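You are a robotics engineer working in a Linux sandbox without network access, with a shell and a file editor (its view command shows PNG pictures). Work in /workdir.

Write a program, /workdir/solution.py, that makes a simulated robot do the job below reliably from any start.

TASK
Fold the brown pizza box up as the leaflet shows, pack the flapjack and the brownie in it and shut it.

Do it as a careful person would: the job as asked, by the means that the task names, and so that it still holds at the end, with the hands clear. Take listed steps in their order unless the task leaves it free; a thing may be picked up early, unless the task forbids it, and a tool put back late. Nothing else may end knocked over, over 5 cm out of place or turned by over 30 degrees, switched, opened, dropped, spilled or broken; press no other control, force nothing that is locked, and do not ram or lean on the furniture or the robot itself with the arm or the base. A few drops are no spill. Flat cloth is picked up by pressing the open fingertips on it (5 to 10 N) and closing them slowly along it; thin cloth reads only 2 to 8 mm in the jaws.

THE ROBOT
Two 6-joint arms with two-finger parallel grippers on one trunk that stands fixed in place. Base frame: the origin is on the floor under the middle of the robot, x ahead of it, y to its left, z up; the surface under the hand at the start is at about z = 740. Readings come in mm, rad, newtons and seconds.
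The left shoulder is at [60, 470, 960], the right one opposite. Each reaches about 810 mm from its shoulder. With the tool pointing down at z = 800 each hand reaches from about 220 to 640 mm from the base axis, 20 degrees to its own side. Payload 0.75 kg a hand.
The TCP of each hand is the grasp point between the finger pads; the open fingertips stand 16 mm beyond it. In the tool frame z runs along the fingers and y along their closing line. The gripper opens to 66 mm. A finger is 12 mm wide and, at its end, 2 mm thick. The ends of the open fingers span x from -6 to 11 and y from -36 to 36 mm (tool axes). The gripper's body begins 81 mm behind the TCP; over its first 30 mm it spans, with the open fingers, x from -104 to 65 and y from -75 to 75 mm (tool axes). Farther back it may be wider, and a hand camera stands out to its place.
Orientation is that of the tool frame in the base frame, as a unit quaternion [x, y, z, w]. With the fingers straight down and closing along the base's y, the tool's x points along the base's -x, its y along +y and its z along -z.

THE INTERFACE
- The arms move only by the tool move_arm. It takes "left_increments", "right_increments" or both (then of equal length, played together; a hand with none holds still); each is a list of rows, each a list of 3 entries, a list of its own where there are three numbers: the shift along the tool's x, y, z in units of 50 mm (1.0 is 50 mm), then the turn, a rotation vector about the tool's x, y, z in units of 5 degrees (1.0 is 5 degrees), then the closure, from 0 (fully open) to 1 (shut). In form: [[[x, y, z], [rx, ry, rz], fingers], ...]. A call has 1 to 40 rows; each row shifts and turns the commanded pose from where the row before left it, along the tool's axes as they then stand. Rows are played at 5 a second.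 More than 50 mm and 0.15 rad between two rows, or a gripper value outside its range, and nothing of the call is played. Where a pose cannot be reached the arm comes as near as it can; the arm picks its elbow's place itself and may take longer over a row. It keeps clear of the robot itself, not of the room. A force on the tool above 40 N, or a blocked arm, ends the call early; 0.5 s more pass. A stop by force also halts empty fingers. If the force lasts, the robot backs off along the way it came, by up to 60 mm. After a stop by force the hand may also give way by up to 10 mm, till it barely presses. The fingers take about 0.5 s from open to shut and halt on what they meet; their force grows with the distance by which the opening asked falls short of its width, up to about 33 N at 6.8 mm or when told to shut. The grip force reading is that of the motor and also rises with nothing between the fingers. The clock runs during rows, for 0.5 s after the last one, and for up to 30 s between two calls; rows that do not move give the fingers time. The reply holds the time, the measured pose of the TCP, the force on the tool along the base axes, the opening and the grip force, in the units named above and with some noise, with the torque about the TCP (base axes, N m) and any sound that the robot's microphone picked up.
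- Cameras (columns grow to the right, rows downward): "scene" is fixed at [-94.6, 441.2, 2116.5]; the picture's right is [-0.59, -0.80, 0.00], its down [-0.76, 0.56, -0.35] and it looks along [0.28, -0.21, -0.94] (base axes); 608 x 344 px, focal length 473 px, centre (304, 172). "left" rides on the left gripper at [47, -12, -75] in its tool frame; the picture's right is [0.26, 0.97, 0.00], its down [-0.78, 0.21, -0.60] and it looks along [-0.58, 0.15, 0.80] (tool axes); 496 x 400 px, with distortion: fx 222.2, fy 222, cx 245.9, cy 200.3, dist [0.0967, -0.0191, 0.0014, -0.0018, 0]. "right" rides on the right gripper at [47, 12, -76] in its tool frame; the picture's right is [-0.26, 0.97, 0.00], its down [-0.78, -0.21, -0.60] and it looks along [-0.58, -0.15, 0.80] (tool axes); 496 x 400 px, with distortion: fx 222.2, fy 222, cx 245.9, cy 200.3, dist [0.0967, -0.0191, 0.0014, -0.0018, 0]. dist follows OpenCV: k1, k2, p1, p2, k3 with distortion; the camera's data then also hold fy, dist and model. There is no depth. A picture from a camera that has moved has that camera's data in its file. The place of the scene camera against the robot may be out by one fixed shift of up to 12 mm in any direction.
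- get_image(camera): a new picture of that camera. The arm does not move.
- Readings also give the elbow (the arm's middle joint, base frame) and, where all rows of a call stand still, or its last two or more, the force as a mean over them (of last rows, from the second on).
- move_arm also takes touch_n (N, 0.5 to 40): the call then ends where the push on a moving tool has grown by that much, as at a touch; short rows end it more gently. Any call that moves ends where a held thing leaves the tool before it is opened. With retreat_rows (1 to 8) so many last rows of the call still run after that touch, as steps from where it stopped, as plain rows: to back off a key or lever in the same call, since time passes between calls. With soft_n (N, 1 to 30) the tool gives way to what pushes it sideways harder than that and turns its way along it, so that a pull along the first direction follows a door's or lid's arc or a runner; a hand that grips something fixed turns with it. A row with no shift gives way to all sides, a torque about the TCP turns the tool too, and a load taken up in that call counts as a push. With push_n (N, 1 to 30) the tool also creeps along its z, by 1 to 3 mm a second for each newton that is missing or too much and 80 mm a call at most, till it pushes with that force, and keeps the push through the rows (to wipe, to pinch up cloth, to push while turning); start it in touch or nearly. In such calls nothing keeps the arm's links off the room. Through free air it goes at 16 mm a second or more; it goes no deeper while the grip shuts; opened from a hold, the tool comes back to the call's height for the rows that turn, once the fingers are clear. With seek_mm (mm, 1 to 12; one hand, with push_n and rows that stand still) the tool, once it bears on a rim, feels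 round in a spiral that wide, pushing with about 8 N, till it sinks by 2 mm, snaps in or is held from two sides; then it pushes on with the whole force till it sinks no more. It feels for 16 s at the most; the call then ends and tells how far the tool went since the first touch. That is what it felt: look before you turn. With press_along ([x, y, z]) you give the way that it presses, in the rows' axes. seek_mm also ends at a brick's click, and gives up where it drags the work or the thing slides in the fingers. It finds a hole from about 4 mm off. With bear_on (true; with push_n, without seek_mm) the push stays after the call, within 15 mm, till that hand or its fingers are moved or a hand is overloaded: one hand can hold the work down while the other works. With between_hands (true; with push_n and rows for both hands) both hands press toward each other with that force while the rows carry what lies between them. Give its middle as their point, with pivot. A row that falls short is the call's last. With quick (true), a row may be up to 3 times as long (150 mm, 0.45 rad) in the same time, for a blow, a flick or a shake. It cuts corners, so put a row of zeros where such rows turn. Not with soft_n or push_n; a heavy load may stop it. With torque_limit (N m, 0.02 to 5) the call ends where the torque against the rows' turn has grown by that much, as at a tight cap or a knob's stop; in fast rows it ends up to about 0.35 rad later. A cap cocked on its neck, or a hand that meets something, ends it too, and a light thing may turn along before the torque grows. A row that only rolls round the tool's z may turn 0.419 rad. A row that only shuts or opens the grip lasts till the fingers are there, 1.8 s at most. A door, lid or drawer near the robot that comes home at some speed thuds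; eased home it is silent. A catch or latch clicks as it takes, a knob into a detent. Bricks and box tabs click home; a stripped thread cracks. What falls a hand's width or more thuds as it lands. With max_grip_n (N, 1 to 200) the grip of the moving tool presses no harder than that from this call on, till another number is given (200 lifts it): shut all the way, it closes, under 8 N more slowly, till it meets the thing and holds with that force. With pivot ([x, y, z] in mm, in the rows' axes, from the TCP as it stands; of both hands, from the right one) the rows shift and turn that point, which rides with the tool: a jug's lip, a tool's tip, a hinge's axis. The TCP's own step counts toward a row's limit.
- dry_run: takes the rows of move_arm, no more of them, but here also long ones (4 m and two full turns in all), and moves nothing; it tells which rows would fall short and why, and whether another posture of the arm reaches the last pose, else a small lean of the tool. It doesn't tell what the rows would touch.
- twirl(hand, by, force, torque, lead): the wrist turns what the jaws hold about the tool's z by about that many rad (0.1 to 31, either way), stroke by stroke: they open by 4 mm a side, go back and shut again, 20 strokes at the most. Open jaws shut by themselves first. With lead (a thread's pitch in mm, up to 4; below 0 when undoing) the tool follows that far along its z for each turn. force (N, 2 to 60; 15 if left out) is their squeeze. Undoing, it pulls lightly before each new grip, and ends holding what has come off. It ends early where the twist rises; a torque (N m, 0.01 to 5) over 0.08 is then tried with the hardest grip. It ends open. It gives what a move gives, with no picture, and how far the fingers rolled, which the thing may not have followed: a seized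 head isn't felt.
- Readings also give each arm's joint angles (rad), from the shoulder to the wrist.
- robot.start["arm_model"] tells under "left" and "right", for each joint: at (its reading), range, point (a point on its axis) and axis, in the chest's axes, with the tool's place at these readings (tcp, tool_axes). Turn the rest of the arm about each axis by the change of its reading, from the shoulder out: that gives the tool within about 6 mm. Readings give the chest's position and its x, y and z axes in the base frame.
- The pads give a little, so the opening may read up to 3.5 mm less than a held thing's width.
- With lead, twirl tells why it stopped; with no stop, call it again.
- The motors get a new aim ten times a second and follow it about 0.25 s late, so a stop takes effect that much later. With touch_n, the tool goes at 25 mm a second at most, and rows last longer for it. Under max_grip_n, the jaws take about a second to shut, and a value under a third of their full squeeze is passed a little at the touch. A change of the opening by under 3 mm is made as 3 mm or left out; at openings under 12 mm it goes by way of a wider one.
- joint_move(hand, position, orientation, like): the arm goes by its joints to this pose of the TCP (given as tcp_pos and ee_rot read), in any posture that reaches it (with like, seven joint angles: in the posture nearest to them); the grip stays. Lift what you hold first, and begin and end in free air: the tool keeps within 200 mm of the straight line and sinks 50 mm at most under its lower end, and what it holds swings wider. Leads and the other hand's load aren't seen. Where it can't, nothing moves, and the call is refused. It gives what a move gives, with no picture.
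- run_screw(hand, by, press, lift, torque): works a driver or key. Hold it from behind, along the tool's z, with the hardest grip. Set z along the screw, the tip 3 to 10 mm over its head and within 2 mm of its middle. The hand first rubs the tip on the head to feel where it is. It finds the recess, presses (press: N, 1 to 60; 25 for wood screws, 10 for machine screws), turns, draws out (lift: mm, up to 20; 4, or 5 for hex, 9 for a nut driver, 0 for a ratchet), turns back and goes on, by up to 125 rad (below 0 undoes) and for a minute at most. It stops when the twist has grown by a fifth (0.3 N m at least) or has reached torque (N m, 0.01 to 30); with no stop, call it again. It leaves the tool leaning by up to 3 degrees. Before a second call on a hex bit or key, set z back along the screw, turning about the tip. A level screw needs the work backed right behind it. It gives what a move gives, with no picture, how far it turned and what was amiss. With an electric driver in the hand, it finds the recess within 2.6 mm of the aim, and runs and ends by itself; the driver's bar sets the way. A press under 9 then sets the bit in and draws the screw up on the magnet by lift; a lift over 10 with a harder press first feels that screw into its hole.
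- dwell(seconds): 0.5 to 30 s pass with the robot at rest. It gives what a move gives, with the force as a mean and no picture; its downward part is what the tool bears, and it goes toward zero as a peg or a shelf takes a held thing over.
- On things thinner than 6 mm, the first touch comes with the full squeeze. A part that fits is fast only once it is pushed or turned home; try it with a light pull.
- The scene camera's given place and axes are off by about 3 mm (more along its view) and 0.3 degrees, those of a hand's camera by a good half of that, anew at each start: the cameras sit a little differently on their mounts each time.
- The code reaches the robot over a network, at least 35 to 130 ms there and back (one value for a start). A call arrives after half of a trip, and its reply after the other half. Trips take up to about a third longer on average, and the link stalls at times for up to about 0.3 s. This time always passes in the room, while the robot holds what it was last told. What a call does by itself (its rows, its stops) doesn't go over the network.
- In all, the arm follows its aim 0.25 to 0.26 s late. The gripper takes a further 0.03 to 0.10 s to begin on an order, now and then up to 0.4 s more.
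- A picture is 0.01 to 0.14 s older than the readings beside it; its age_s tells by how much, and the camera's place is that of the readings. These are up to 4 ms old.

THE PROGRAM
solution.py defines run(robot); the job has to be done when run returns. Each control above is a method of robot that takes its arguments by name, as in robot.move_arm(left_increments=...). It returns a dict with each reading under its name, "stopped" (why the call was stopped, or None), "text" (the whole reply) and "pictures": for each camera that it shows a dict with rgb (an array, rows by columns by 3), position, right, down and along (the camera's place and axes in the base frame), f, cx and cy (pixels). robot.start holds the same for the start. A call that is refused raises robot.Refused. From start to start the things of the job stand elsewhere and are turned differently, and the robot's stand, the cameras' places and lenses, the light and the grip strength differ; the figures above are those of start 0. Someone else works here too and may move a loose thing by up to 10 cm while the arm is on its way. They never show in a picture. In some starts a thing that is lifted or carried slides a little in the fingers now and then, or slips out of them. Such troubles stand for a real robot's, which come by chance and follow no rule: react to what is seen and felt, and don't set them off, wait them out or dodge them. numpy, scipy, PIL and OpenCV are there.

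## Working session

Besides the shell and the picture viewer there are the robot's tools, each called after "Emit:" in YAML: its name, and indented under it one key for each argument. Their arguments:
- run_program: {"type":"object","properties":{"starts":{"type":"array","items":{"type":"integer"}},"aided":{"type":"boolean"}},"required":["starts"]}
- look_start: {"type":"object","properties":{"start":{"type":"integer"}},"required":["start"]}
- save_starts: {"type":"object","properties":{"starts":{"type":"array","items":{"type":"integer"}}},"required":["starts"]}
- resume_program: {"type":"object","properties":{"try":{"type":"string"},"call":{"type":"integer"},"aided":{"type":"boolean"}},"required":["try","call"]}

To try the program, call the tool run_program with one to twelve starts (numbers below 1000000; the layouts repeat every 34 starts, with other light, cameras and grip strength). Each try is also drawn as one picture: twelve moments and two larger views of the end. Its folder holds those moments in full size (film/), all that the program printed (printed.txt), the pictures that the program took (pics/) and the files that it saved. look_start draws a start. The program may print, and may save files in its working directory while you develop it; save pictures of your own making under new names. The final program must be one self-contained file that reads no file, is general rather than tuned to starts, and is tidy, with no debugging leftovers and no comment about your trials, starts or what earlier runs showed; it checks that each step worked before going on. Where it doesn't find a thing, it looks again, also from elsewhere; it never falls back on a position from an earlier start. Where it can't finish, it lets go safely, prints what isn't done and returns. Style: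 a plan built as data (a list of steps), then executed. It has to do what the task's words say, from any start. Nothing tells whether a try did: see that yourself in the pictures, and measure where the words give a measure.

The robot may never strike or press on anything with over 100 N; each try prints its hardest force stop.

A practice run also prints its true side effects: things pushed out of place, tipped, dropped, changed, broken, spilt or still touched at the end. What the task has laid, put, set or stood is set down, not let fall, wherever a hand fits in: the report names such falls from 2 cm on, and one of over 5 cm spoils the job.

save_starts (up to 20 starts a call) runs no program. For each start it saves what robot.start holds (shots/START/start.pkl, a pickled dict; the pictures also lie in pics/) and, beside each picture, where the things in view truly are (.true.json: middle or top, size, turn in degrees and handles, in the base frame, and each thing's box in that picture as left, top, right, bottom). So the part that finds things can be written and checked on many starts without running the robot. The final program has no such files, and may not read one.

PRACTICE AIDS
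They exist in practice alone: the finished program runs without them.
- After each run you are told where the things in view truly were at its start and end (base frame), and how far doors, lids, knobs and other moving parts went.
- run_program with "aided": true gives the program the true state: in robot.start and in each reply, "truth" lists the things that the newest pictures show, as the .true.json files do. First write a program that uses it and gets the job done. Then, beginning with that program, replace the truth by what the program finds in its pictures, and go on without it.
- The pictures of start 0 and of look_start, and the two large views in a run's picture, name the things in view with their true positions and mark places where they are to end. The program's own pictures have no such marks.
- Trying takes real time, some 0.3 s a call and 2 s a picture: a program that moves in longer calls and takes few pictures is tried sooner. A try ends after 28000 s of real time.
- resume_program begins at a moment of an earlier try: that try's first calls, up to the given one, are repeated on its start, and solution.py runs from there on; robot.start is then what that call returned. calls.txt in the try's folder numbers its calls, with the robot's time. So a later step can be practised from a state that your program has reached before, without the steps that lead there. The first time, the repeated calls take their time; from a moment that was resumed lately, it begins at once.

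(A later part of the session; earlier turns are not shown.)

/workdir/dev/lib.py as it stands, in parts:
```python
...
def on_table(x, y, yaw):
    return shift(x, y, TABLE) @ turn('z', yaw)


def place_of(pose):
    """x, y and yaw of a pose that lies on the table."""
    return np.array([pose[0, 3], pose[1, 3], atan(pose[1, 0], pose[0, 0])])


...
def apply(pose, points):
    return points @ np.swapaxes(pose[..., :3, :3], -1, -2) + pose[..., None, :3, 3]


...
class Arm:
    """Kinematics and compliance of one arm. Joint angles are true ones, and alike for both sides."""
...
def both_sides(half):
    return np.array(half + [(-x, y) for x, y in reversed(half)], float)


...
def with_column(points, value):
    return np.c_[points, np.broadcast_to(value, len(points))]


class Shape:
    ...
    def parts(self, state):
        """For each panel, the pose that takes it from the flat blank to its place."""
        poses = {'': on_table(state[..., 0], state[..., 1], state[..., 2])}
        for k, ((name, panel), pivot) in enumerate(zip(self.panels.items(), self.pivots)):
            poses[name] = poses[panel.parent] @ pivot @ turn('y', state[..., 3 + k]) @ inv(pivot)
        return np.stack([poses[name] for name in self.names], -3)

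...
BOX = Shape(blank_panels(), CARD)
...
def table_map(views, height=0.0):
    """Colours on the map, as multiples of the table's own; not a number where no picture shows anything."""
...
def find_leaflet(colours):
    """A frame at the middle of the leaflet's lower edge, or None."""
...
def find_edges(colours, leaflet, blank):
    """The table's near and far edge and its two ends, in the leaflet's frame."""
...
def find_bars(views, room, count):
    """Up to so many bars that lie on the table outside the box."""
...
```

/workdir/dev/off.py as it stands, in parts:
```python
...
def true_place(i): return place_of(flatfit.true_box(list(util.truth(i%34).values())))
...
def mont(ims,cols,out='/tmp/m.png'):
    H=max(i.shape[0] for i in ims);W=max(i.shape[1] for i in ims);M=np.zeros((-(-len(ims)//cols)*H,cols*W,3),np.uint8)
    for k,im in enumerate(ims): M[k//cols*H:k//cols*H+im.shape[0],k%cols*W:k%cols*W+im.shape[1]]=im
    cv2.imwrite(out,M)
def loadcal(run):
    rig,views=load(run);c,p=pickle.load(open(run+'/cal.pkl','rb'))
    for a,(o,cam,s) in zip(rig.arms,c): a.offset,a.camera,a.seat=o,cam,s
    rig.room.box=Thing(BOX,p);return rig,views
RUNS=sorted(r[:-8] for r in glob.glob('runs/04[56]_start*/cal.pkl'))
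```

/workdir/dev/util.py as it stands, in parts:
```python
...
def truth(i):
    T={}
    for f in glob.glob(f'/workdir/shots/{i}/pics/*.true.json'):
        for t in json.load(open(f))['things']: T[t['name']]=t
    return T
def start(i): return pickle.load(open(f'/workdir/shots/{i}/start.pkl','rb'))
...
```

```bash
cd /workdir; cat dev/off.py dev/util.py dev/b.sh py dev/sub.py dev/mont.py; cat /tmp/e.py; ls runs; ls runs/046* | head -30; nproc; free -g
```

```text
"""offline helpers"""
import sys,time,pickle,glob,json;sys.path.insert(0,'/workdir/dev')
import util,flatfit
from lib import *
np.set_printoptions(precision=1,suppress=True,linewidth=200)
class R: pass
def true_place(i): return place_of(flatfit.true_box(list(util.truth(i%34).values())))
def load(run):
    r=R();r.start=pickle.load(open(run+'/start.pkl','rb'));rig=Rig(r);arms={a.name:a for a in rig.arms}
    return rig,[View(p,arms.get(n)) for p,n,q in pickle.load(open(run+'/views.pkl','rb'))]
def overlay(view,shape,state,pose=None,s=1):
    pose=view.pose if pose is None else pose
    im=cv2.resize(view.rgb.astype(np.uint8)[:,:,::-1],None,fx=s,fy=s,interpolation=cv2.INTER_CUBIC)
    pts,owner,out,tg=match_outline(view,shape,state,pose,3)
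    u=view.project(apply(shape.parts(state)[owner],pts[:,None])[:,0],pose)
    for p,t in zip(u,tg):
        ok=np.isfinite(t[0]) and norm(t-p)<1.3
        cv2.circle(im,(int((p[0]+.5)*s),int((p[1]+.5)*s)),1 if s>1 else 0,(0,255,0) if ok else (0,0,255),-1)
    return im
def mont(ims,cols,out='/tmp/m.png'):
    H=max(i.shape[0] for i in ims);W=max(i.shape[1] for i in ims);M=np.zeros((-(-len(ims)//cols)*H,cols*W,3),np.uint8)
    for k,im in enumerate(ims): M[k//cols*H:k//cols*H+im.shape[0],k%cols*W:k%cols*W+im.shape[1]]=im
    cv2.imwrite(out,M)
def loadcal(run):
    rig,views=load(run);c,p=pickle.load(open(run+'/cal.pkl','rb'))
    for a,(o,cam,s) in zip(rig.arms,c): a.offset,a.camera,a.seat=o,cam,s
    rig.room.box=Thing(BOX,p);return rig,views
RUNS=sorted(r[:-8] for r in glob.glob('runs/04[56]_start*/cal.pkl'))
import json,glob,pickle,numpy as np,cv2
def truth(i):
    T={}
    for f in glob.glob(f'/workdir/shots/{i}/pics/*.true.json'):
        for t in json.load(open(f))['things']: T[t['name']]=t
    return T
def start(i): return pickle.load(open(f'/workdir/shots/{i}/start.pkl','rb'))
def loadpic(f):
    p=json.load(open(f[:-4]+'.json')); p={k:(np.array(v) if isinstance(v,list) else v) for k,v in p.items()}
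    p['rgb']=cv2.imread(f)[:,:,::-1].copy(); return p
def proj(p,X):
    d=np.asarray(X,float)-p['position']
    x=d@p['right'];y=d@p['down'];z=d@p['along']
    x=x/z;y=y/z
    if 'dist' in p:
        k1,k2,p1,p2,k3=p['dist'];r2=x*x+y*y;q=1+k1*r2+k2*r2*r2
        x,y=x*q+2*p1*x*y+p2*(r2+2*x*x),y*q+p1*(r2+2*y*y)+2*p2*x*y
    return np.stack([x*p['f']+p['cx'],y*p.get('fy',p['f'])+p['cy']],-1)
def boxpose(i):
    T=truth(i);b=T['brown pizza box'];return np.array(b['centre'][:2]),np.radians(b['yaw'])
#!/bin/bash
# build lib.py (for offline tests) and solution.py (with optional experiment tail)
cd /workdir; cat src/[a-z]_*.py > dev/lib.py; cat dev/lib.py $@ > solution.py
#!/bin/bash
cd /workdir; PYTHONPATH=/workdir/dev:$PYTHONPATH exec python3 "$@"
def sub(p,a,b):
    p=p if p.startswith('/') else '/workdir/src/'+p
    s=open(p).read();assert s.count(a)==1,(p,s.count(a),a);open(p,'w').write(s.replace(a,b))
import sys,numpy as np,cv2
# usage: mont.py out cols scale [r] files...
out=sys.argv[1];cols=int(sys.argv[2]);sc=float(sys.argv[3]);fs=sys.argv[4:]
rot=False
if fs[0]=='r': rot=True;fs=fs[1:]
ims=[]
for f in fs:
    im=cv2.imread(f)
    if rot and 'scene' not in f: im=im[::-1,::-1]
    im=cv2.resize(im,None,fx=sc,fy=sc,interpolation=cv2.INTER_CUBIC if sc>1 else cv2.INTER_AREA)
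    cv2.putText(im,f.split('/')[-1][:-4],(3,14),0,0.5,(0,255,255),1)
    ims.append(im)
H=max(i.shape[0] for i in ims);W=max(i.shape[1] for i in ims)
rows=(len(ims)+cols-1)//cols
M=np.zeros((rows*H,cols*W,3),np.uint8)
for k,im in enumerate(ims): M[k//cols*H:k//cols*H+im.shape[0],k%cols*W:k%cols*W+im.shape[1]]=im
cv2.imwrite(out,M)

import pickle
def spread_out(q, count, start):
    chosen = [q[norm(q - start, axis=1).argmin()]]
    weight = np.array([2, 2, 2, 1, 1.5, .7])
    while len(chosen) < count:
        chosen.append(q[cdist(q * weight, np.array(chosen) * weight).min(1).argmax()])
    tours = [[chosen[0], *rest] for rest in itertools.permutations(chosen[1:])]
    return min(tours, key=lambda tour: norm(np.diff(tour, axis=0), axis=1).sum())

def run(robot):
    rig=Rig(robot);room=rig.room;s=robot.start
    views=[View(s['pictures']['scene'])]+[View(s['pictures'][a.name],a) for a in rig.arms]
    hits,room.box=find_blank(views)
    rig.play({a:a.rows([Way(shift(z=max(0,TABLE+310-a.tip[2,3]))@a.tip,pace=40)]) for a in rig.arms})
    for a in rig.arms: rig.go_home(a)
    views.append(rig.look())
    target=apply(room.box.pose,np.array([[0,20,0.]]))[0]
    for a in rig.arms:
        for far in (380,430,480,530,580,630):
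            q=rig.viewpoints(a,target,[far,far+60],[0,15,28,40,50])
            if len(q)>60: break
        print(a.name,far,len(q))
        for k,v in enumerate(spread_out(q,6,a.goal)):
            try: rig.travel(a,v);print(np.round(to_vector(inv(a.forward(v))@a.tip),1))
            except Trouble as e: print(e);continue
            views.append(rig.look(a))
        rig.go_home(a)
    for v in views: v.rgb=v.brown=v.light=None
    pickle.dump([(v.lens,v.arm and v.arm.name,v.read_q) for v in views],open('views.pkl','wb'))
    pickle.dump({k:v for k,v in s.items()},open('start.pkl','wb'))
003_start0
004_start12
005_start12
005_start20
006_start12
007_start12
008_start12
009_start12
010_start12
011_start12
012_start12
013_start12
014_start12
015_start12
016_start12
017_start12
018_start12
019_start12
020_start12
021_start12
022_start12
023_start12
024_start12
025_start12
026_start12
027_start12
028_start12
029_start12
030_start12
031_start12
032_start12
033_start12
034_start12
035_start12
036_start12
037_start12
038_start12
039_start12
040_start12
041_start12
042_start12
043_start12
044_start1
044_start24
045_start24
045_start7
046_start0
046_start1
046_start12
046_start15
046_start19
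046_start21
046_start30
046_start32
046_start4
046_start9
runs/046_start0:
cal.pkl
calls.txt
film
film.png
pics
printed.txt
solution.py
start.pkl
views.pkl

runs/046_start1:
cal.pkl
calls.txt
film
film.png
pics
printed.txt
solution.py
start.pkl
views.pkl

runs/046_start12:
cal.pkl
calls.txt
film
film.png
pics
printed.txt
solution.py
2
               total        used        free      shared  buff/cache   available
Mem:               3           0           3           0           0           3
Swap:              0           0           0
```

View /workdir/start0/pics/000_scene.png

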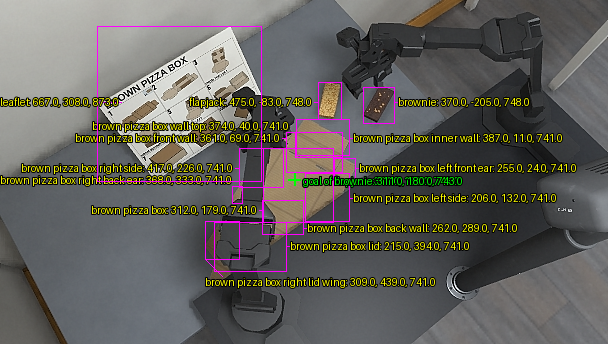

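```bash
cd /workdir; cat > /tmp/plan.py <<'E'
from off import *
import util
def draw(i,s=.28):
    T=util.truth(i);im=np.full((380,330,3),255,np.uint8)
    px=lambda P:np.round(np.c_[190-P[:,1]*s+ -10,330-P[:,0]*s-40]).astype(np.int32)
    st=util.start(i)
    for n in('left','right'):
        a=Arm(n,st);cv2.circle(im,tuple(map(int,px(a.shoulder[None])[0])),8,(0,0,0),-1)
    cv2.polylines(im,[px(np.array([[175,-600],[175,600]]))],0,(120,120,120))
    state=BOX.state({},true_place(i))
    for p,pa in zip(BOX.parts(state),BOX.panels.values()): cv2.polylines(im,[px(apply(p,with_column(pa.outline,0)))],1,(0,80,160))
    for n,c in(('flapjack',(0,160,220)),('brownie',(0,0,90))):
        t=T[n];P=on_table(*t['centre'][:2],t['yaw']);sz=t['size'];cv2.fillPoly(im,[px(apply(P,with_column(both_sides([(sz[0]/2,-sz[1]/2),(sz[0]/2,sz[1]/2)]),0)))],c)
    t=T.get('leaflet')
    if t:
        P=on_table(*t['centre'][:2],t['yaw']);sz=t['size'];cv2.polylines(im,[px(apply(P,with_column(both_sides([(sz[0]/2,-sz[1]/2),(sz[0]/2,sz[1]/2)]),0)))],1,(200,0,0))
    cv2.putText(im,f'{i} sh {a.shoulder.round()}',(3,14),0,.45,(0,0,0),1);return im
mont([draw(i) for i in range(34)],7)
print(util.truth(0)['leaflet'],util.truth(0)['flapjack'])
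E
./py /tmp/plan.py; python3 -c "
import cv2;im=cv2.imread('/tmp/m.png');cv2.imwrite('/tmp/m.png',cv2.resize(im,None,fx=.8,fy=.8,interpolation=cv2.INTER_AREA))"
```

```text
{'name': 'leaflet', 'centre': [667.0, 308.0, 873.0], 'size': [420.0, 193.0, 265.0], 'yaw': -90.0, 'tilt': 0, 'foot_top_z': [740.0, 1005.0], 'box': [56, 196, 370, 409]} {'name': 'flapjack', 'centre': [475.0, -83.0, 748.0], 'size': [52.0, 125.0, 16.0], 'yaw': 42.0, 'tilt': 0, 'foot_top_z': [740.0, 756.0], 'box': [-18, 70, 13, 116]}
```

View /tmp/m.png

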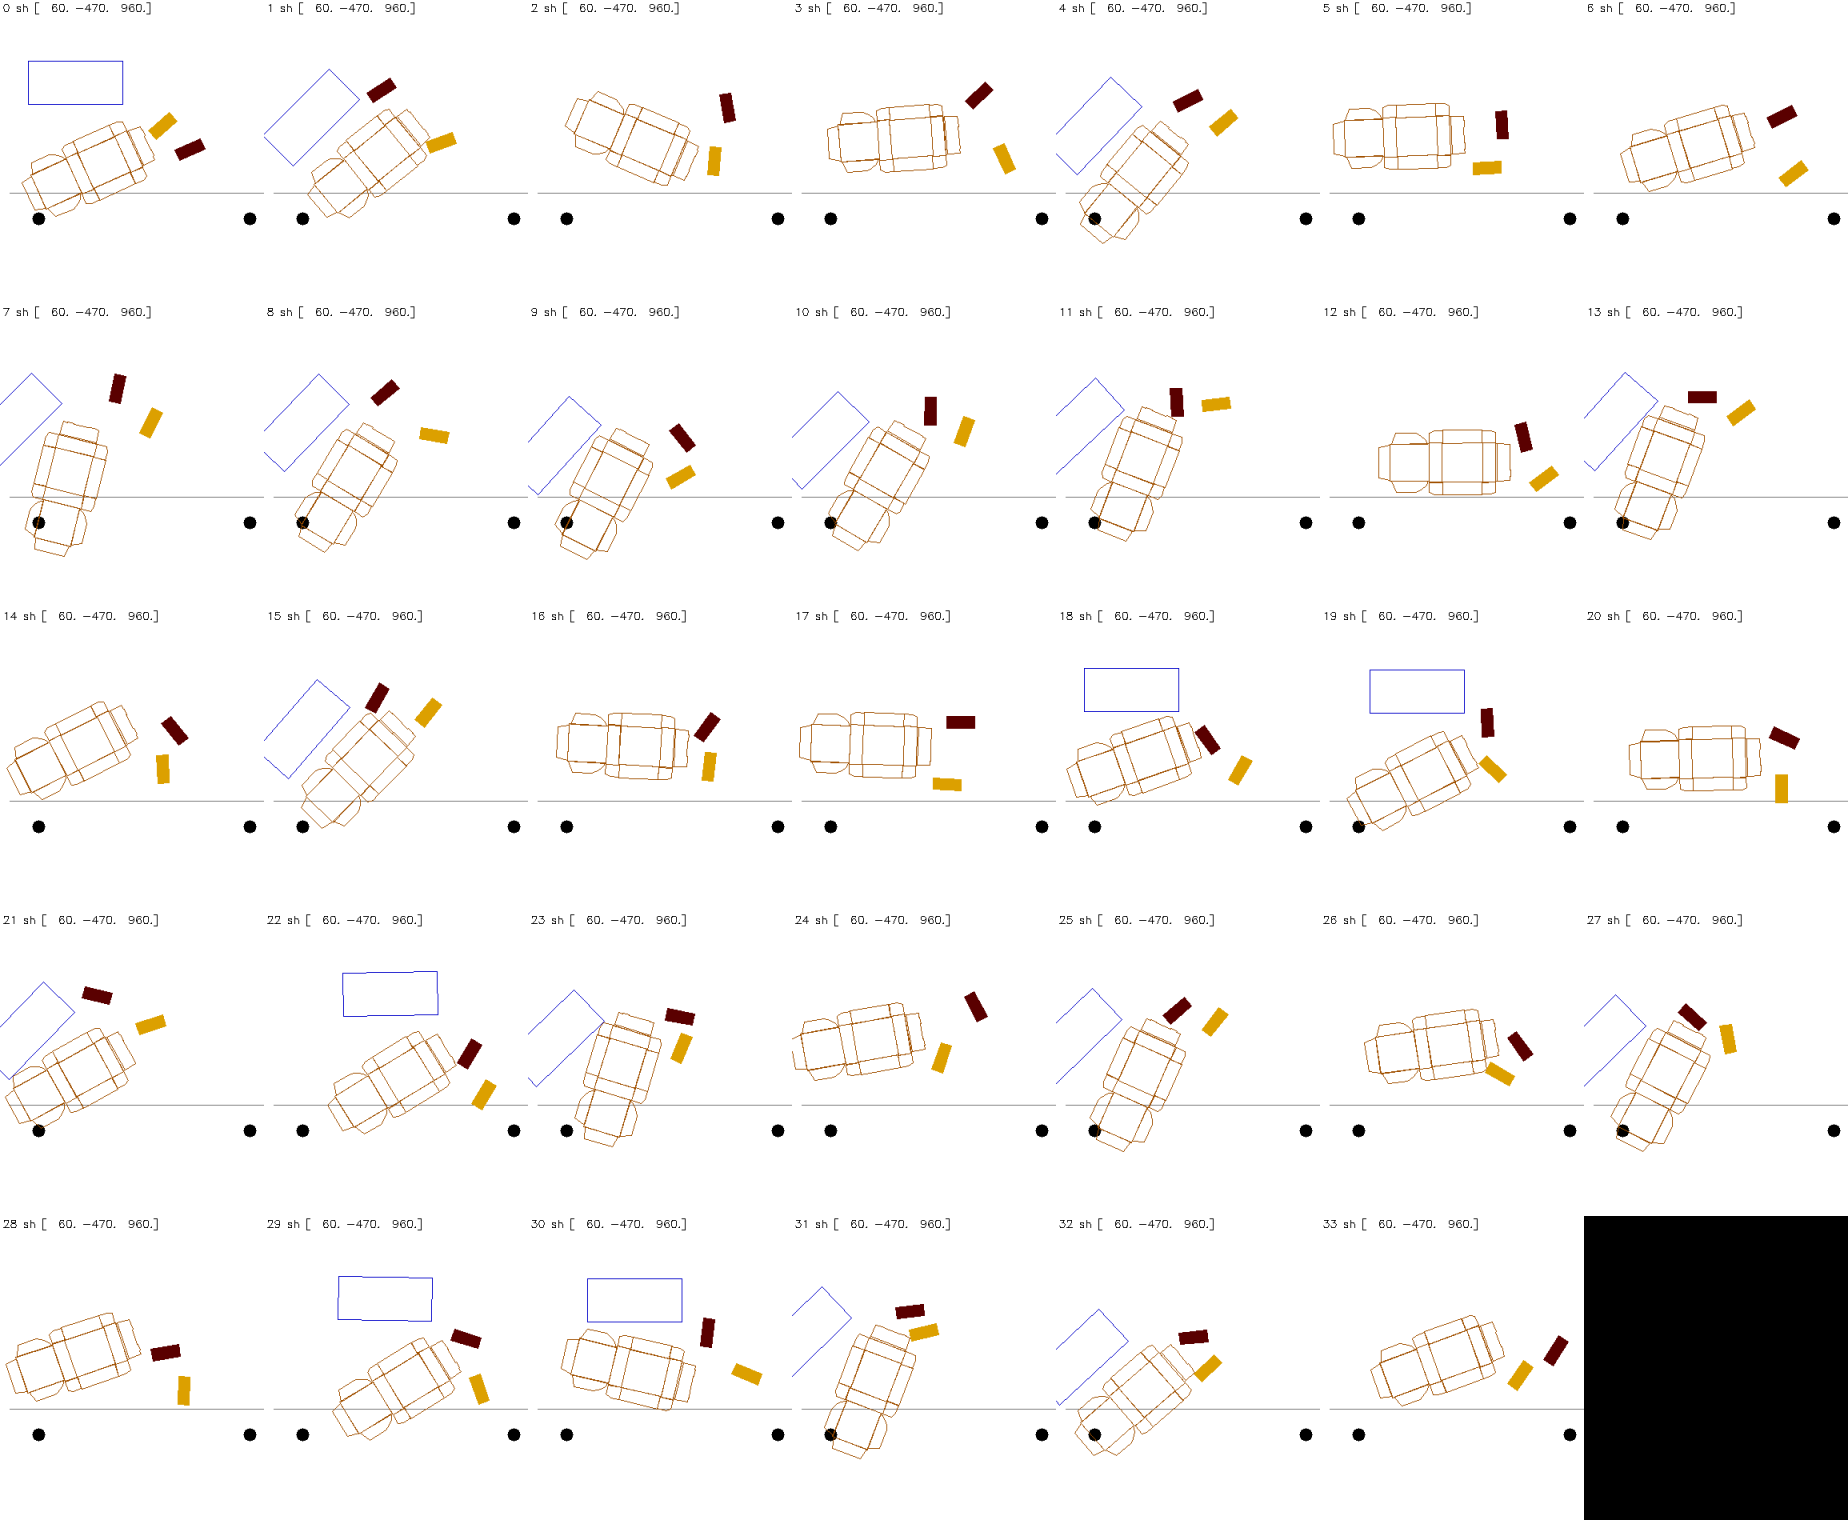

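```bash
cd /workdir; cat > /tmp/t.py <<'E'
from off import *
ims=[]
for r in RUNS:
    rig,views=loadcal(r);room=rig.room
    col=table_map(views);room.leaflet=find_leaflet(col);room.edges=find_edges(col,room.leaflet,room.box)
    room.bars=find_bars(views,room,2)
    print(r,place_of(room.leaflet),room.edges,room.box.state[:3],[b.state[:3] for b in room.bars])
    pickle.dump((room.leaflet,room.edges,room.box.state[:3],[b.state[:3] for b in room.bars]),open(r+'/room.pkl','wb'))
    im=(np.nan_to_num(col)*110).clip(0,255).astype(np.uint8)[...,::-1].copy()
    n,f,ri,l=room.edges;P=apply(room.leaflet,np.array([[n,ri,0],[f,ri,0],[f,l,0],[n,l,0]]))
    cv2.polylines(im,[np.round(np.c_[(P[:,1]+700)/4,(P[:,0]+100)/4]).astype(np.int32)],1,(0,0,255))
    for a in rig.arms: cv2.circle(im,(int((a.shoulder[1]+700)/4),int(160/4)),5,(0,255,0),-1)
    im=im[::-1,::-1].copy();cv2.putText(im,r[9:],(3,14),0,.5,(0,255,255));ims.append(im)
mont(ims,4)
E
time ./py /tmp/t.py
```

```text
runs/045_start24 [712. 304.   0.] [-448.  268. -652.  588.] [471.1 275.4  10. ] [array([388.2, -23.1,  71.1]), array([ 616. , -179.2,  -62.9])]
runs/045_start7 [448. 520.  45.] [-475.2  248.9 -650.5  492.1] [286.  330.7  75.7] [array([658.1, 114.1,  78.2]), array([504.8, -36.3,  62.7])]
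runs/046_start0 [568.  320.    1.5] [-447.8  255.2 -654.1  576.5] [307.2 185.7  25.3] [array([ 374.8, -199.6,   25.5]), array([476.7, -72.7,  43. ])]
runs/046_start1 [448. 376.  45.] [-605.3  254.6 -650.5  574.2] [355.2 120.9  39.4] [array([639.4, 121.4,  34.5]), array([ 401.6, -144.3,   19.4])]
runs/046_start12 [564.  92.   0.] [-412.  276. -652.  640.] [322.2  10.3   0.5] [array([ 437.9, -262.9,  -76.1]), array([ 250.5, -355.9,   37.7])]
runs/046_start15 [444.  396.   49.5] [-468.4  243.2 -633.   576.2] [373.7 169.   45.9] [array([642.4, 132.4,  59.6]), array([575.8, -95. ,  50.6])]
runs/046_start19 [572. 216.   0.] [-432.  260. -632.  652.] [295.9 163.3  27.7] [array([ 525.6, -103.8,  -86.7]), array([ 317.3, -128.9,  -43.7])]
runs/046_start21 [440.  468.   46.5] [-466.2  252.6 -645.2  485.1] [327.9 266.2  29.7] [array([669.9, 218.9, -11.9]), array([537.2, -27.2,  20. ])]
runs/046_start30 [564. 168.   0.] [-432.  268. -672.  628.] [336.1 121.9 -13.3] [array([ 516.6, -157.2,   82.5]), array([ 330.4, -333.6,  -23.4])]
runs/046_start32 [340. 476.  45.] [-466.7  268.7 -687.3  152.7] [262.3 236.6  41.5] [array([498.2,  29.4,   6.4]), array([358.8, -36.7,  43.5])]
runs/046_start4 [416.  408.   46.5] [-522.1  249.7 -625.2  520.1] [284.1 248.6  50.9] [array([592.4,  53.6,  25.7]), array([ 496.7, -107.6,   39.1])]
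real	0m38.952s
user	0m40.932s
sys	0m7.692s
```

View /tmp/m.png

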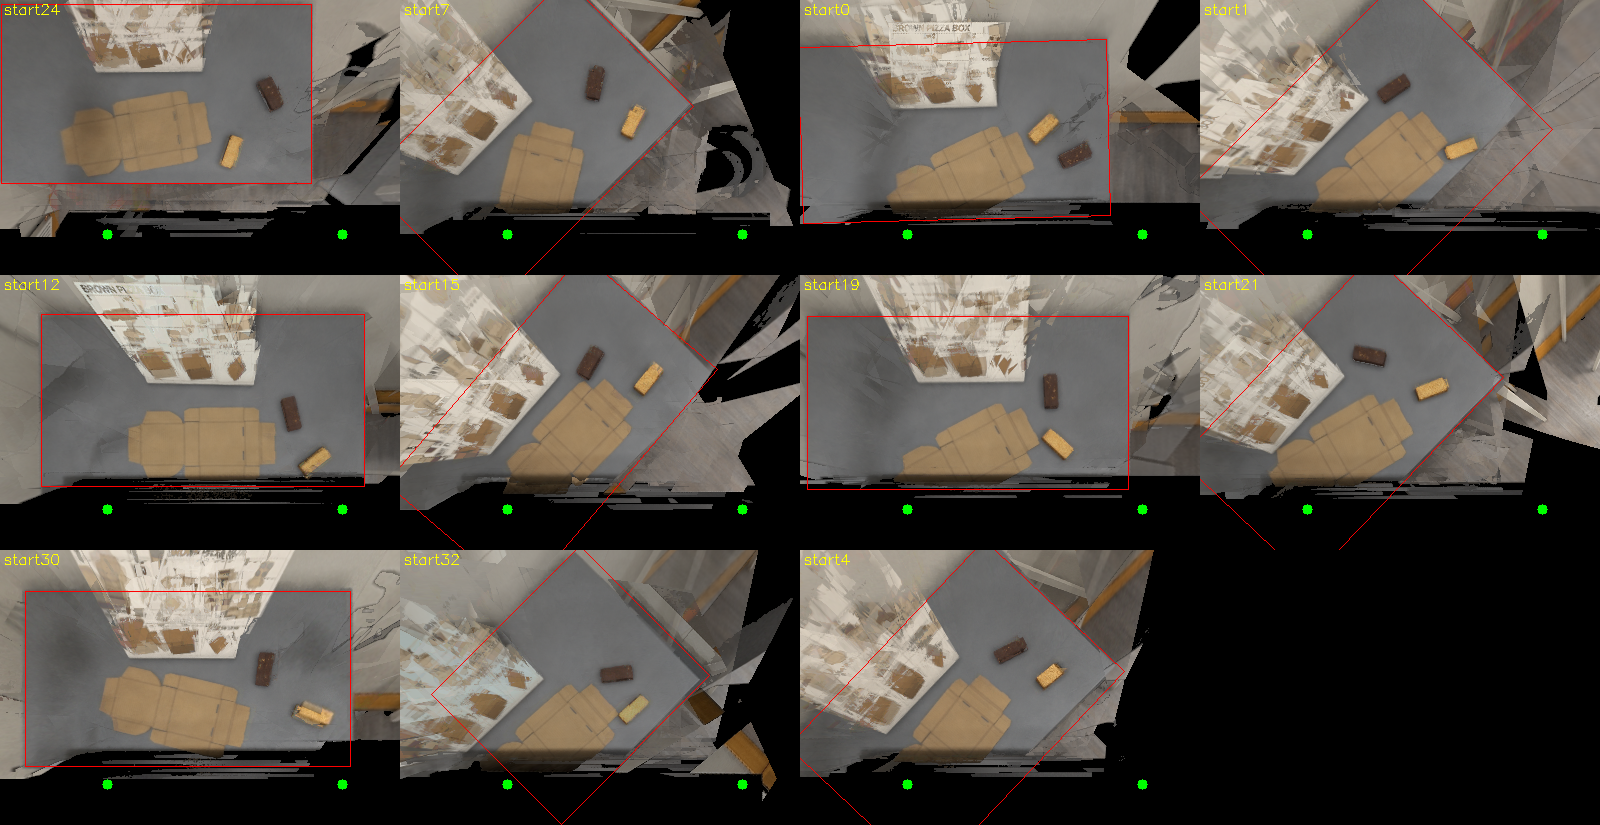

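```bash
cd /workdir; for r in 024 031 032 033 042 043; do echo "== $r"; sed -n '/^def run/,$p' runs/${r}_start12/solution.py | cut -c1-260; done; grep -h "pinch" runs/024_start12/log.txt | cut -c1-200; cut -c1-190 runs/033_start12/log.txt | tail -32
```

```text
== 024
def run(robot):
    x=X(robot);g=x.g;L,R=g.L,g.R;x.look('scene','right')
    x.drag(L,[380,5]);x.up(L);x.look('scene','left')
    x.hold(L,0,170,-70,40,f=15);x.look('scene','left')
    x.twist(R,-1,-1,1);x.look('scene','right')
    x.twist(R,1,-1,-1);x.look('scene','right')
== 031
def run(robot):
    x=X(robot);g=x.g;L,R=g.L,g.R;x.look('scene','left','right')
    L.load=x.B[:3,:3]@[0,-8,-26.];L.cmd=L.command(L.q)
    x.roll(R,-10,1)
== 032
def run(robot):
    x=X(robot);g=x.g;L,R=g.L,g.R;x.look('scene','left','right')
    x.front(R,L,-10,1)
    x.roll(R,-10,1)
== 033
def run(robot):
    x=X(robot);g=x.g;L,R=g.L,g.R;x.look('scene','left','right');R.grip=.4
    x.F=F=x.B@hinge(0,-91.5,90);G=lambda xx,z,lean:F@T([xx,0,z],leaning(lean,-10,1))
    g.go(R,G(13,27,0),G(13,27,0),grip=.55);x.show(f'light {R.width}',R)
    x.park(L)
    g.go(R,G(7,24,-15),mm=3);x.show(f'tilt {R.width}',R)
    for k in range(2):
        g.go(R,R.goal,R.goal,R.goal,grip=1,load=[0,0,-4]);x.show(f'sq {R.width}',R)
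        for lean,xx in ((-10,5),(-5,4),(0,3.5),(4,3.5),(-5,3),(-12,1)):
            g.go(R,G(xx,24,lean));x.show(f'lean {lean} {R.width}',R)
    g.go(R,G(3.5,24,0),load=[0,0,0]);g.go(R,R.goal,R.goal,R.goal,grip=.6);x.up(R,110);x.look('scene','left','right');x.show('free',R)
== 042
def run(robot):
    x=X(robot);g=x.g;L,R=g.L,g.R;x.look('scene','left','right')
    x.up(R,120);x.hold(R,20,205,80,38,side=(-9,0));x.look('scene','right')
    for side,v in((15,235),(10,250),(20,240)):
        Q,A,ld=x.setup(hinge(-82,v,0),leaning(8,side,-1),-1);g.jump(L,Q(-62,90));L.grip=0
        th,rad=x.flick(L,Q,A,ld,50,18,60,8);g.take(robot.dwell(seconds=3));g.go(L,A(th,75),load=[0,0,0]);x.show('off',L);x.up(L,100);x.look('scene','left')
        if ang(g.r['truth'],'left lid wing')>12: break
    x.up(R,120);x.hold(R,20,170,90,35,side=(-3,0),f=20);x.look('scene','right')
    x.over2(L,hinge(-82,265,0),leaning(8,-5,-1),-1,143);x.park(L);x.look('scene','right')
    if ang(g.r['truth'],'left lid wing')<80: return
    x.up(R,120);x.carry(R,-1,-20,1,(390,30),0);x.park(R);x.look('scene','right','left')
    x.shut3(L,R);x.tuck(R,L,1)
== 043
def run(robot):
    x=X(robot);g=x.g;L,R=g.L,g.R;x.look('scene','left','right')
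    x.tuck(R,L,1)
149.1 pinch 1.8 [ -88.9 -126.8   30. ] F [-0.5  -0.09  1.9 ] [379.0, 27.0, 742.0] yaw2.0 LS=85 rbe=-1 lbe=-1 
174.8 pinch 1.9 [  87.8 -127.8   31.4] F [-0.63 -0.78  8.8 ] [379.0, 27.0, 742.0] yaw2.0 RS=84 rbe=-1 lbe=-1 rfe=-2 lfe=80 
394.0 light 28.8 [12.3 -0.3 23.4] F [-4.75  2.21  5.2 ] [379.0, 38.0] yaw1.0 RS=90 LS=90 FW=89 IW=54 WT=97 lbe=80 
399.6 tilt 30.3 [ 7.9 -0.2 21.2] F [-3.15  2.37  3.9 ] [378.0, 38.0] yaw2.0 RS=90 LS=90 FW=89 IW=64 WT=97 lbe=80 
400.8 sq 13.8 [ 8.2 -2.3 22. ] F [-5.46  2.02  9.1 ] [379.0, 45.0] yaw2.0 RS=90 LS=90 FW=90 IW=110 WT=70 lbe=80 
402.0 lean -10 10.0 [ 7.1  1.  22.1] F [ 4.87 -1.31  3.9 ] [377.0, 42.0, 742.0] yaw1.0 RS=90 LS=90 FW=90 IW=109 WT=71 lbe=80 
402.8 lean -5 8.8 [ 4.9  2.  21. ] F [ 2.83 -2.96  3.6 ] [376.0, 40.0] yaw1.0 RS=90 LS=90 FW=90 IW=109 WT=71 lbe=80 
403.6 lean 0 8.4 [ 4.1  2.2 20.9] F [ 4.64 -2.5   3.8 ] [375.0, 38.0, 742.0] yaw2.0 RS=90 LS=90 FW=90 IW=109 WT=71 lbe=80 
404.3 lean 4 8.2 [ 2.4  2.5 21. ] F [ 3.97 -1.49  5.5 ] [375.0, 38.0, 747.0] yaw2.0 tilt3 RS=90 LS=90 BW=-2 FW=90 IW=109 WT=71 LID=-1 lbe=80 
405.3 lean -5 9.0 [ 0.9  1.4 20.4] F [-4.02  3.59  9.1 ] [377.0, 35.0] yaw1.0 RS=90 LS=90 FW=90 IW=102 WT=78 lbe=80 
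406.3 lean -12 11.2 [ 1.  -1.4 21.2] F [-5.94  2.53  9.4 ] [379.0, 37.0, 742.0] yaw2.0 RS=90 LS=90 FW=90 IW=100 WT=80 lbe=80 
407.5 sq 11.5 [ 1.2 -1.5 21. ] F [-5.52  3.52  8.6 ] [379.0, 37.0, 742.0] yaw2.0 RS=90 LS=90 FW=90 IW=100 WT=80 lbe=80 
408.4 lean -10 10.3 [ 3.3 -0.8 21.2] F [ 1.35 -2.23  4.3 ] [379.0, 38.0, 742.0] yaw2.0 tilt1 RS=90 LS=90 BW=1 FW=90 IW=100 WT=80 lbe=80 
409.2 lean -5 9.0 [ 3.1  0.4 19.3] F [ 4.13 -3.19  2.5 ] [378.0, 38.0] yaw1.0 RS=90 LS=90 FW=90 IW=100 WT=80 lbe=80 
410.0 lean 0 8.5 [ 2.4  1.1 18.8] F [ 3.33 -3.18  3.9 ] [377.0, 37.0, 742.0] yaw1.0 RS=90 LS=90 FW=90 IW=100 WT=80 lbe=80 
410.7 lean 4 8.5 [ 1.6  1.1 19.1] F [ 2.08 -0.85  4.4 ] [377.0, 37.0, 746.0] yaw1.0 tilt3 RS=90 LS=90 BW=-2 FW=90 IW=100 WT=80 LID=-1 lbe=80 
411.7 lean -5 8.8 [ 0.3 -0.3 18.3] F [-4.17  1.19  6.7 ] [378.0, 35.0] yaw1.0 RS=90 LS=90 FW=90 IW=100 WT=80 lbe=80 
412.7 lean -12 11.1 [ 1.4 -2.5 22. ] F [-5.23  3.22  9.9 ] [380.0, 37.0, 744.0] yaw2.0 tilt1 RS=90 LS=90 BW=1 FW=90 IW=100 WT=80 lbe=80 
417.6 free [  2.2  -1.  102.4] F [-0.48  1.01 -1.2 ] [377.0, 35.0, 742.0] yaw1.0 RS=90 LS=90 FW=90 IW=99 WT=80 rbe=80 lbe=80 lfe=90 
```

```bash
cd /workdir; cut -c1-30,60-200 runs/032_start12/log.txt | sed 's/F \[.*\] box/box/' | cut -c1-170 | head -40; echo; sed 's/F \[[^]]*\]//' runs/043_start12/log.txt | cut -c1-150 | sed 's/RS=.*BW/BW/' | tail -22
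```

```text
347.8 lifted [287.4  50.9 796. 38.0, 767.0] yaw1.0 tilt5 RS=90 LS=87 BW=1 LID=1 rbe=80 lbe=80 lfe=80 
353.8 under [-95.1   1.2  16.839.0, 767.0] yaw0.0 tilt6 RS=90 LS=87 BW=1 LID=1 rbe=80 lbe=80 lfe=80 
358.4 down [-94.1   0.6  17.8], 38.0, 750.0] yaw1.0 tilt4 RS=90 LS=91 BW=2 FW=3 IW=3 WT=3 LID=2 rbe=80 lbe=80 rfe=81 lfe=80 
366.0 held [-93.5  -0.5  19.1], 38.0] yaw1.0 RS=90 LS=90 FW=12 IW=5 WT=6 rbe=80 lbe=80 rfe=81 lfe=80 
369.2 75 [-27.5  -2.1  84.8] F38.0] yaw1.0 RS=86 LS=85 FW=70 IW=5 WT=6 rbe=80 lbe=80 rfe=87 lfe=87 
373.7 92 [ 1.2 -2.3 89. ] F [-0] yaw1.0 RS=86 LS=85 FW=90 IW=4 WT=5 rbe=80 lbe=80 rfe=90 lfe=90 
376.5 free [-151.5   -1.4  1399.0, 38.0] yaw1.0 RS=86 LS=85 FW=48 IW=1 WT=1 rbe=80 lbe=80 rfe=83 lfe=83 
378.0 roll -110 140 66 [-111.62  0.2 ] [379.0, 38.0] yaw1.0 RS=86 LS=85 FW=48 IW=1 WT=1 rbe=80 lbe=80 rfe=83 lfe=83 
380.4 roll -95 70 66 [-97.2   8 ] [379.0, 38.0] yaw1.0 RS=86 LS=85 FW=48 IW=1 WT=1 rbe=80 lbe=80 rfe=83 lfe=83 
382.2 roll -50 75 66 [-47.3   2 ] [379.0, 38.0] yaw1.0 RS=86 LS=85 FW=66 IW=2 WT=2 rbe=80 lbe=80 rfe=86 lfe=86 
383.9 roll -3 83 66 [-0.3  1.2[379.0, 38.0] yaw1.0 RS=86 LS=85 FW=90 IW=3 WT=4 rbe=80 lbe=80 rfe=90 lfe=90 
384.9 roll 8 81 66 [10.5  1.  379.0, 38.0] yaw1.0 RS=86 LS=85 FW=91 IW=11 WT=19 rbe=80 lbe=80 rfe=97 lfe=96 
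385.9 roll 15 77 66 [17.7  0.8[379.0, 38.0] yaw1.0 RS=86 LS=85 FW=91 IW=11 WT=38 rbe=80 lbe=80 rfe=99 lfe=97 
386.9 roll 21 71 66 [23.   1. [379.0, 38.0] yaw1.0 RS=86 LS=85 FW=91 IW=11 WT=58 rbe=80 lbe=80 rfe=99 lfe=97 
387.8 roll 24 63 66 [25.1  0.7[379.0, 38.0] yaw1.0 RS=86 LS=85 FW=91 IW=15 WT=69 rbe=80 lbe=80 rfe=99 lfe=98 
388.8 roll 24 54 66 [26.2 -0. [379.0, 38.0] yaw1.0 RS=86 LS=86 FW=91 IW=35 WT=64 rbe=80 lbe=80 rfe=98 lfe=97 
389.8 roll 21 47 66 [20.6  0.1[379.0, 38.0] yaw1.0 RS=89 LS=89 FW=88 IW=48 WT=87 rbe=80 lbe=80 rfe=89 lfe=89 
390.7 roll 28 36 66 [29.5  0.8[379.0, 38.0] yaw1.0 RS=90 LS=90 FW=88 IW=46 WT=89 rbe=80 lbe=80 rfe=90 lfe=90 
391.5 roll 28 28 66 [30.9  0.7[379.0, 38.0] yaw1.0 RS=90 LS=90 FW=88 IW=46 WT=95 rbe=80 lbe=80 rfe=90 lfe=90 
392.9 half [13.   0.3 27.3] F 8.0] yaw1.0 RS=90 LS=90 FW=88 IW=46 WT=95 rbe=80 lbe=80 rfe=90 lfe=90 
394.2 squeezed [ 8.   0.3 26.838.0] yaw1.0 RS=90 LS=90 FW=89 IW=67 WT=94 rbe=80 lbe=80 rfe=90 lfe=90 
18.6
397.8 rolled [  4.4  -0.6 100..0, 38.0] yaw1.0 RS=90 LS=90 FW=52 IW=32 WT=54 rbe=80 lbe=80 rfe=87 lfe=87 

688.1 low [ -2.6   4.1 100.7]  [392.0, 18.0] yaw-1.0 RS=89 LS=89 FW=90 IW=98 WT=81 LID=67 lbe=90 lfe=90 FL=54 rw=90 lw=90 
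694.0 V 38 30 66 [  2.6 -20.9 148.8]  [393.0, 20.0] yaw-1.0 LS=89 FW=90 WT=81 LID=69 lfe=90 FL=55 rw=90 lw=90 
695.6 V 25 30 66 [  0.1 -39.  116.1]  [393.0, 22.0] yaw-1.0 LS=89 FW=90 WT=81 LID=75 lfe=90 FL=56 rw=90 lw=90 
698.7 block [  1.  -41.2 113.8]  [393.0, 14.0] yaw-1.0 LS=89 FW=90 LID=74 FL=70 rw=90 lw=90 
699.5 V 24 33 52 [  1.8 -40.3 115.1]  [393.0, 9.0] yaw-1.0 LS=89 FW=90 LID=74 FL=98 rw=90 lw=90 
700.9 V 22 35 37 [ -0.1 -39.6 112.6]  [392.0, 3.0] yaw-1.0 LS=89 FW=90 LID=71 FL=128 rw=90 lw=90 
702.6 V 16 41 37 [ -5.5 -40.5  98.5]  [388.0, 2.0] yaw-2.0 RS=89 LS=89 FW=90 IW=98 WT=81 LID=76 FL=137 rw=90 lw=90 
703.6 V 12 44 37 [ -6.7 -42.4  89.9]  [388.0, 1.0] yaw-2.0 RS=89 LS=89 FW=90 IW=98 WT=81 LID=79 FL=137 rw=90 lw=90 
705.0 V 12 25 50 [ -3.3 -48.9  85.8]  [390.0, -1.0] yaw-1.0 RS=89 LS=89 FW=90 IW=98 WT=81 LID=78 FL=110 rw=90 lw=90 
706.4 V 11 12 66 [ -1.8 -48.8  84.5]  [390.0, -5.0] yaw-2.0 RS=89 LS=89 FW=90 IW=98 WT=81 LID=80 FL=95 rw=90 lw=90 
707.4 V 5 10 66 [ -1.9 -51.3  68.2]  [390.0, -5.0] yaw-2.0 RS=89 LS=89 FW=90 IW=98 WT=81 LID=87 FL=92 rw=90 lw=90 
708.4 V 0 10 66 [ -3.6 -52.3  54. ]  [389.0, -5.0] yaw-2.0 RS=90 LS=90 FW=90 IW=98 WT=81 LID=94 FL=86 rw=90 lw=90 
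716.9 held [ -3.6 -52.   54. ]  [389.0, -5.0] yaw-2.0 RS=90 LS=90 FW=90 IW=98 WT=81 LID=94 FL=86 rw=90 lw=90 
717.7 V 3 10 66 [ -1.6 -50.6  66.8]  [390.0, -4.0, 742.0] yaw-1.0 RS=90 LS=90 FW=90 IW=98 WT=81 LID=94 FL=86 rw=90 lw=90 
719.7 V 25 10 66 [ -0.5 -38.  120.3]  [390.0, -3.0, 742.0] yaw-1.0 RS=90 LS=90 FW=90 IW=98 WT=81 LID=94 FL=86 rw=90 lw=90 
738.8 shut [ -80.5 -258.5  178.8]  90 LS=90 BW=88 FW=90 IW=98 WT=81 LID=94 lbe=90 lw=90 
```

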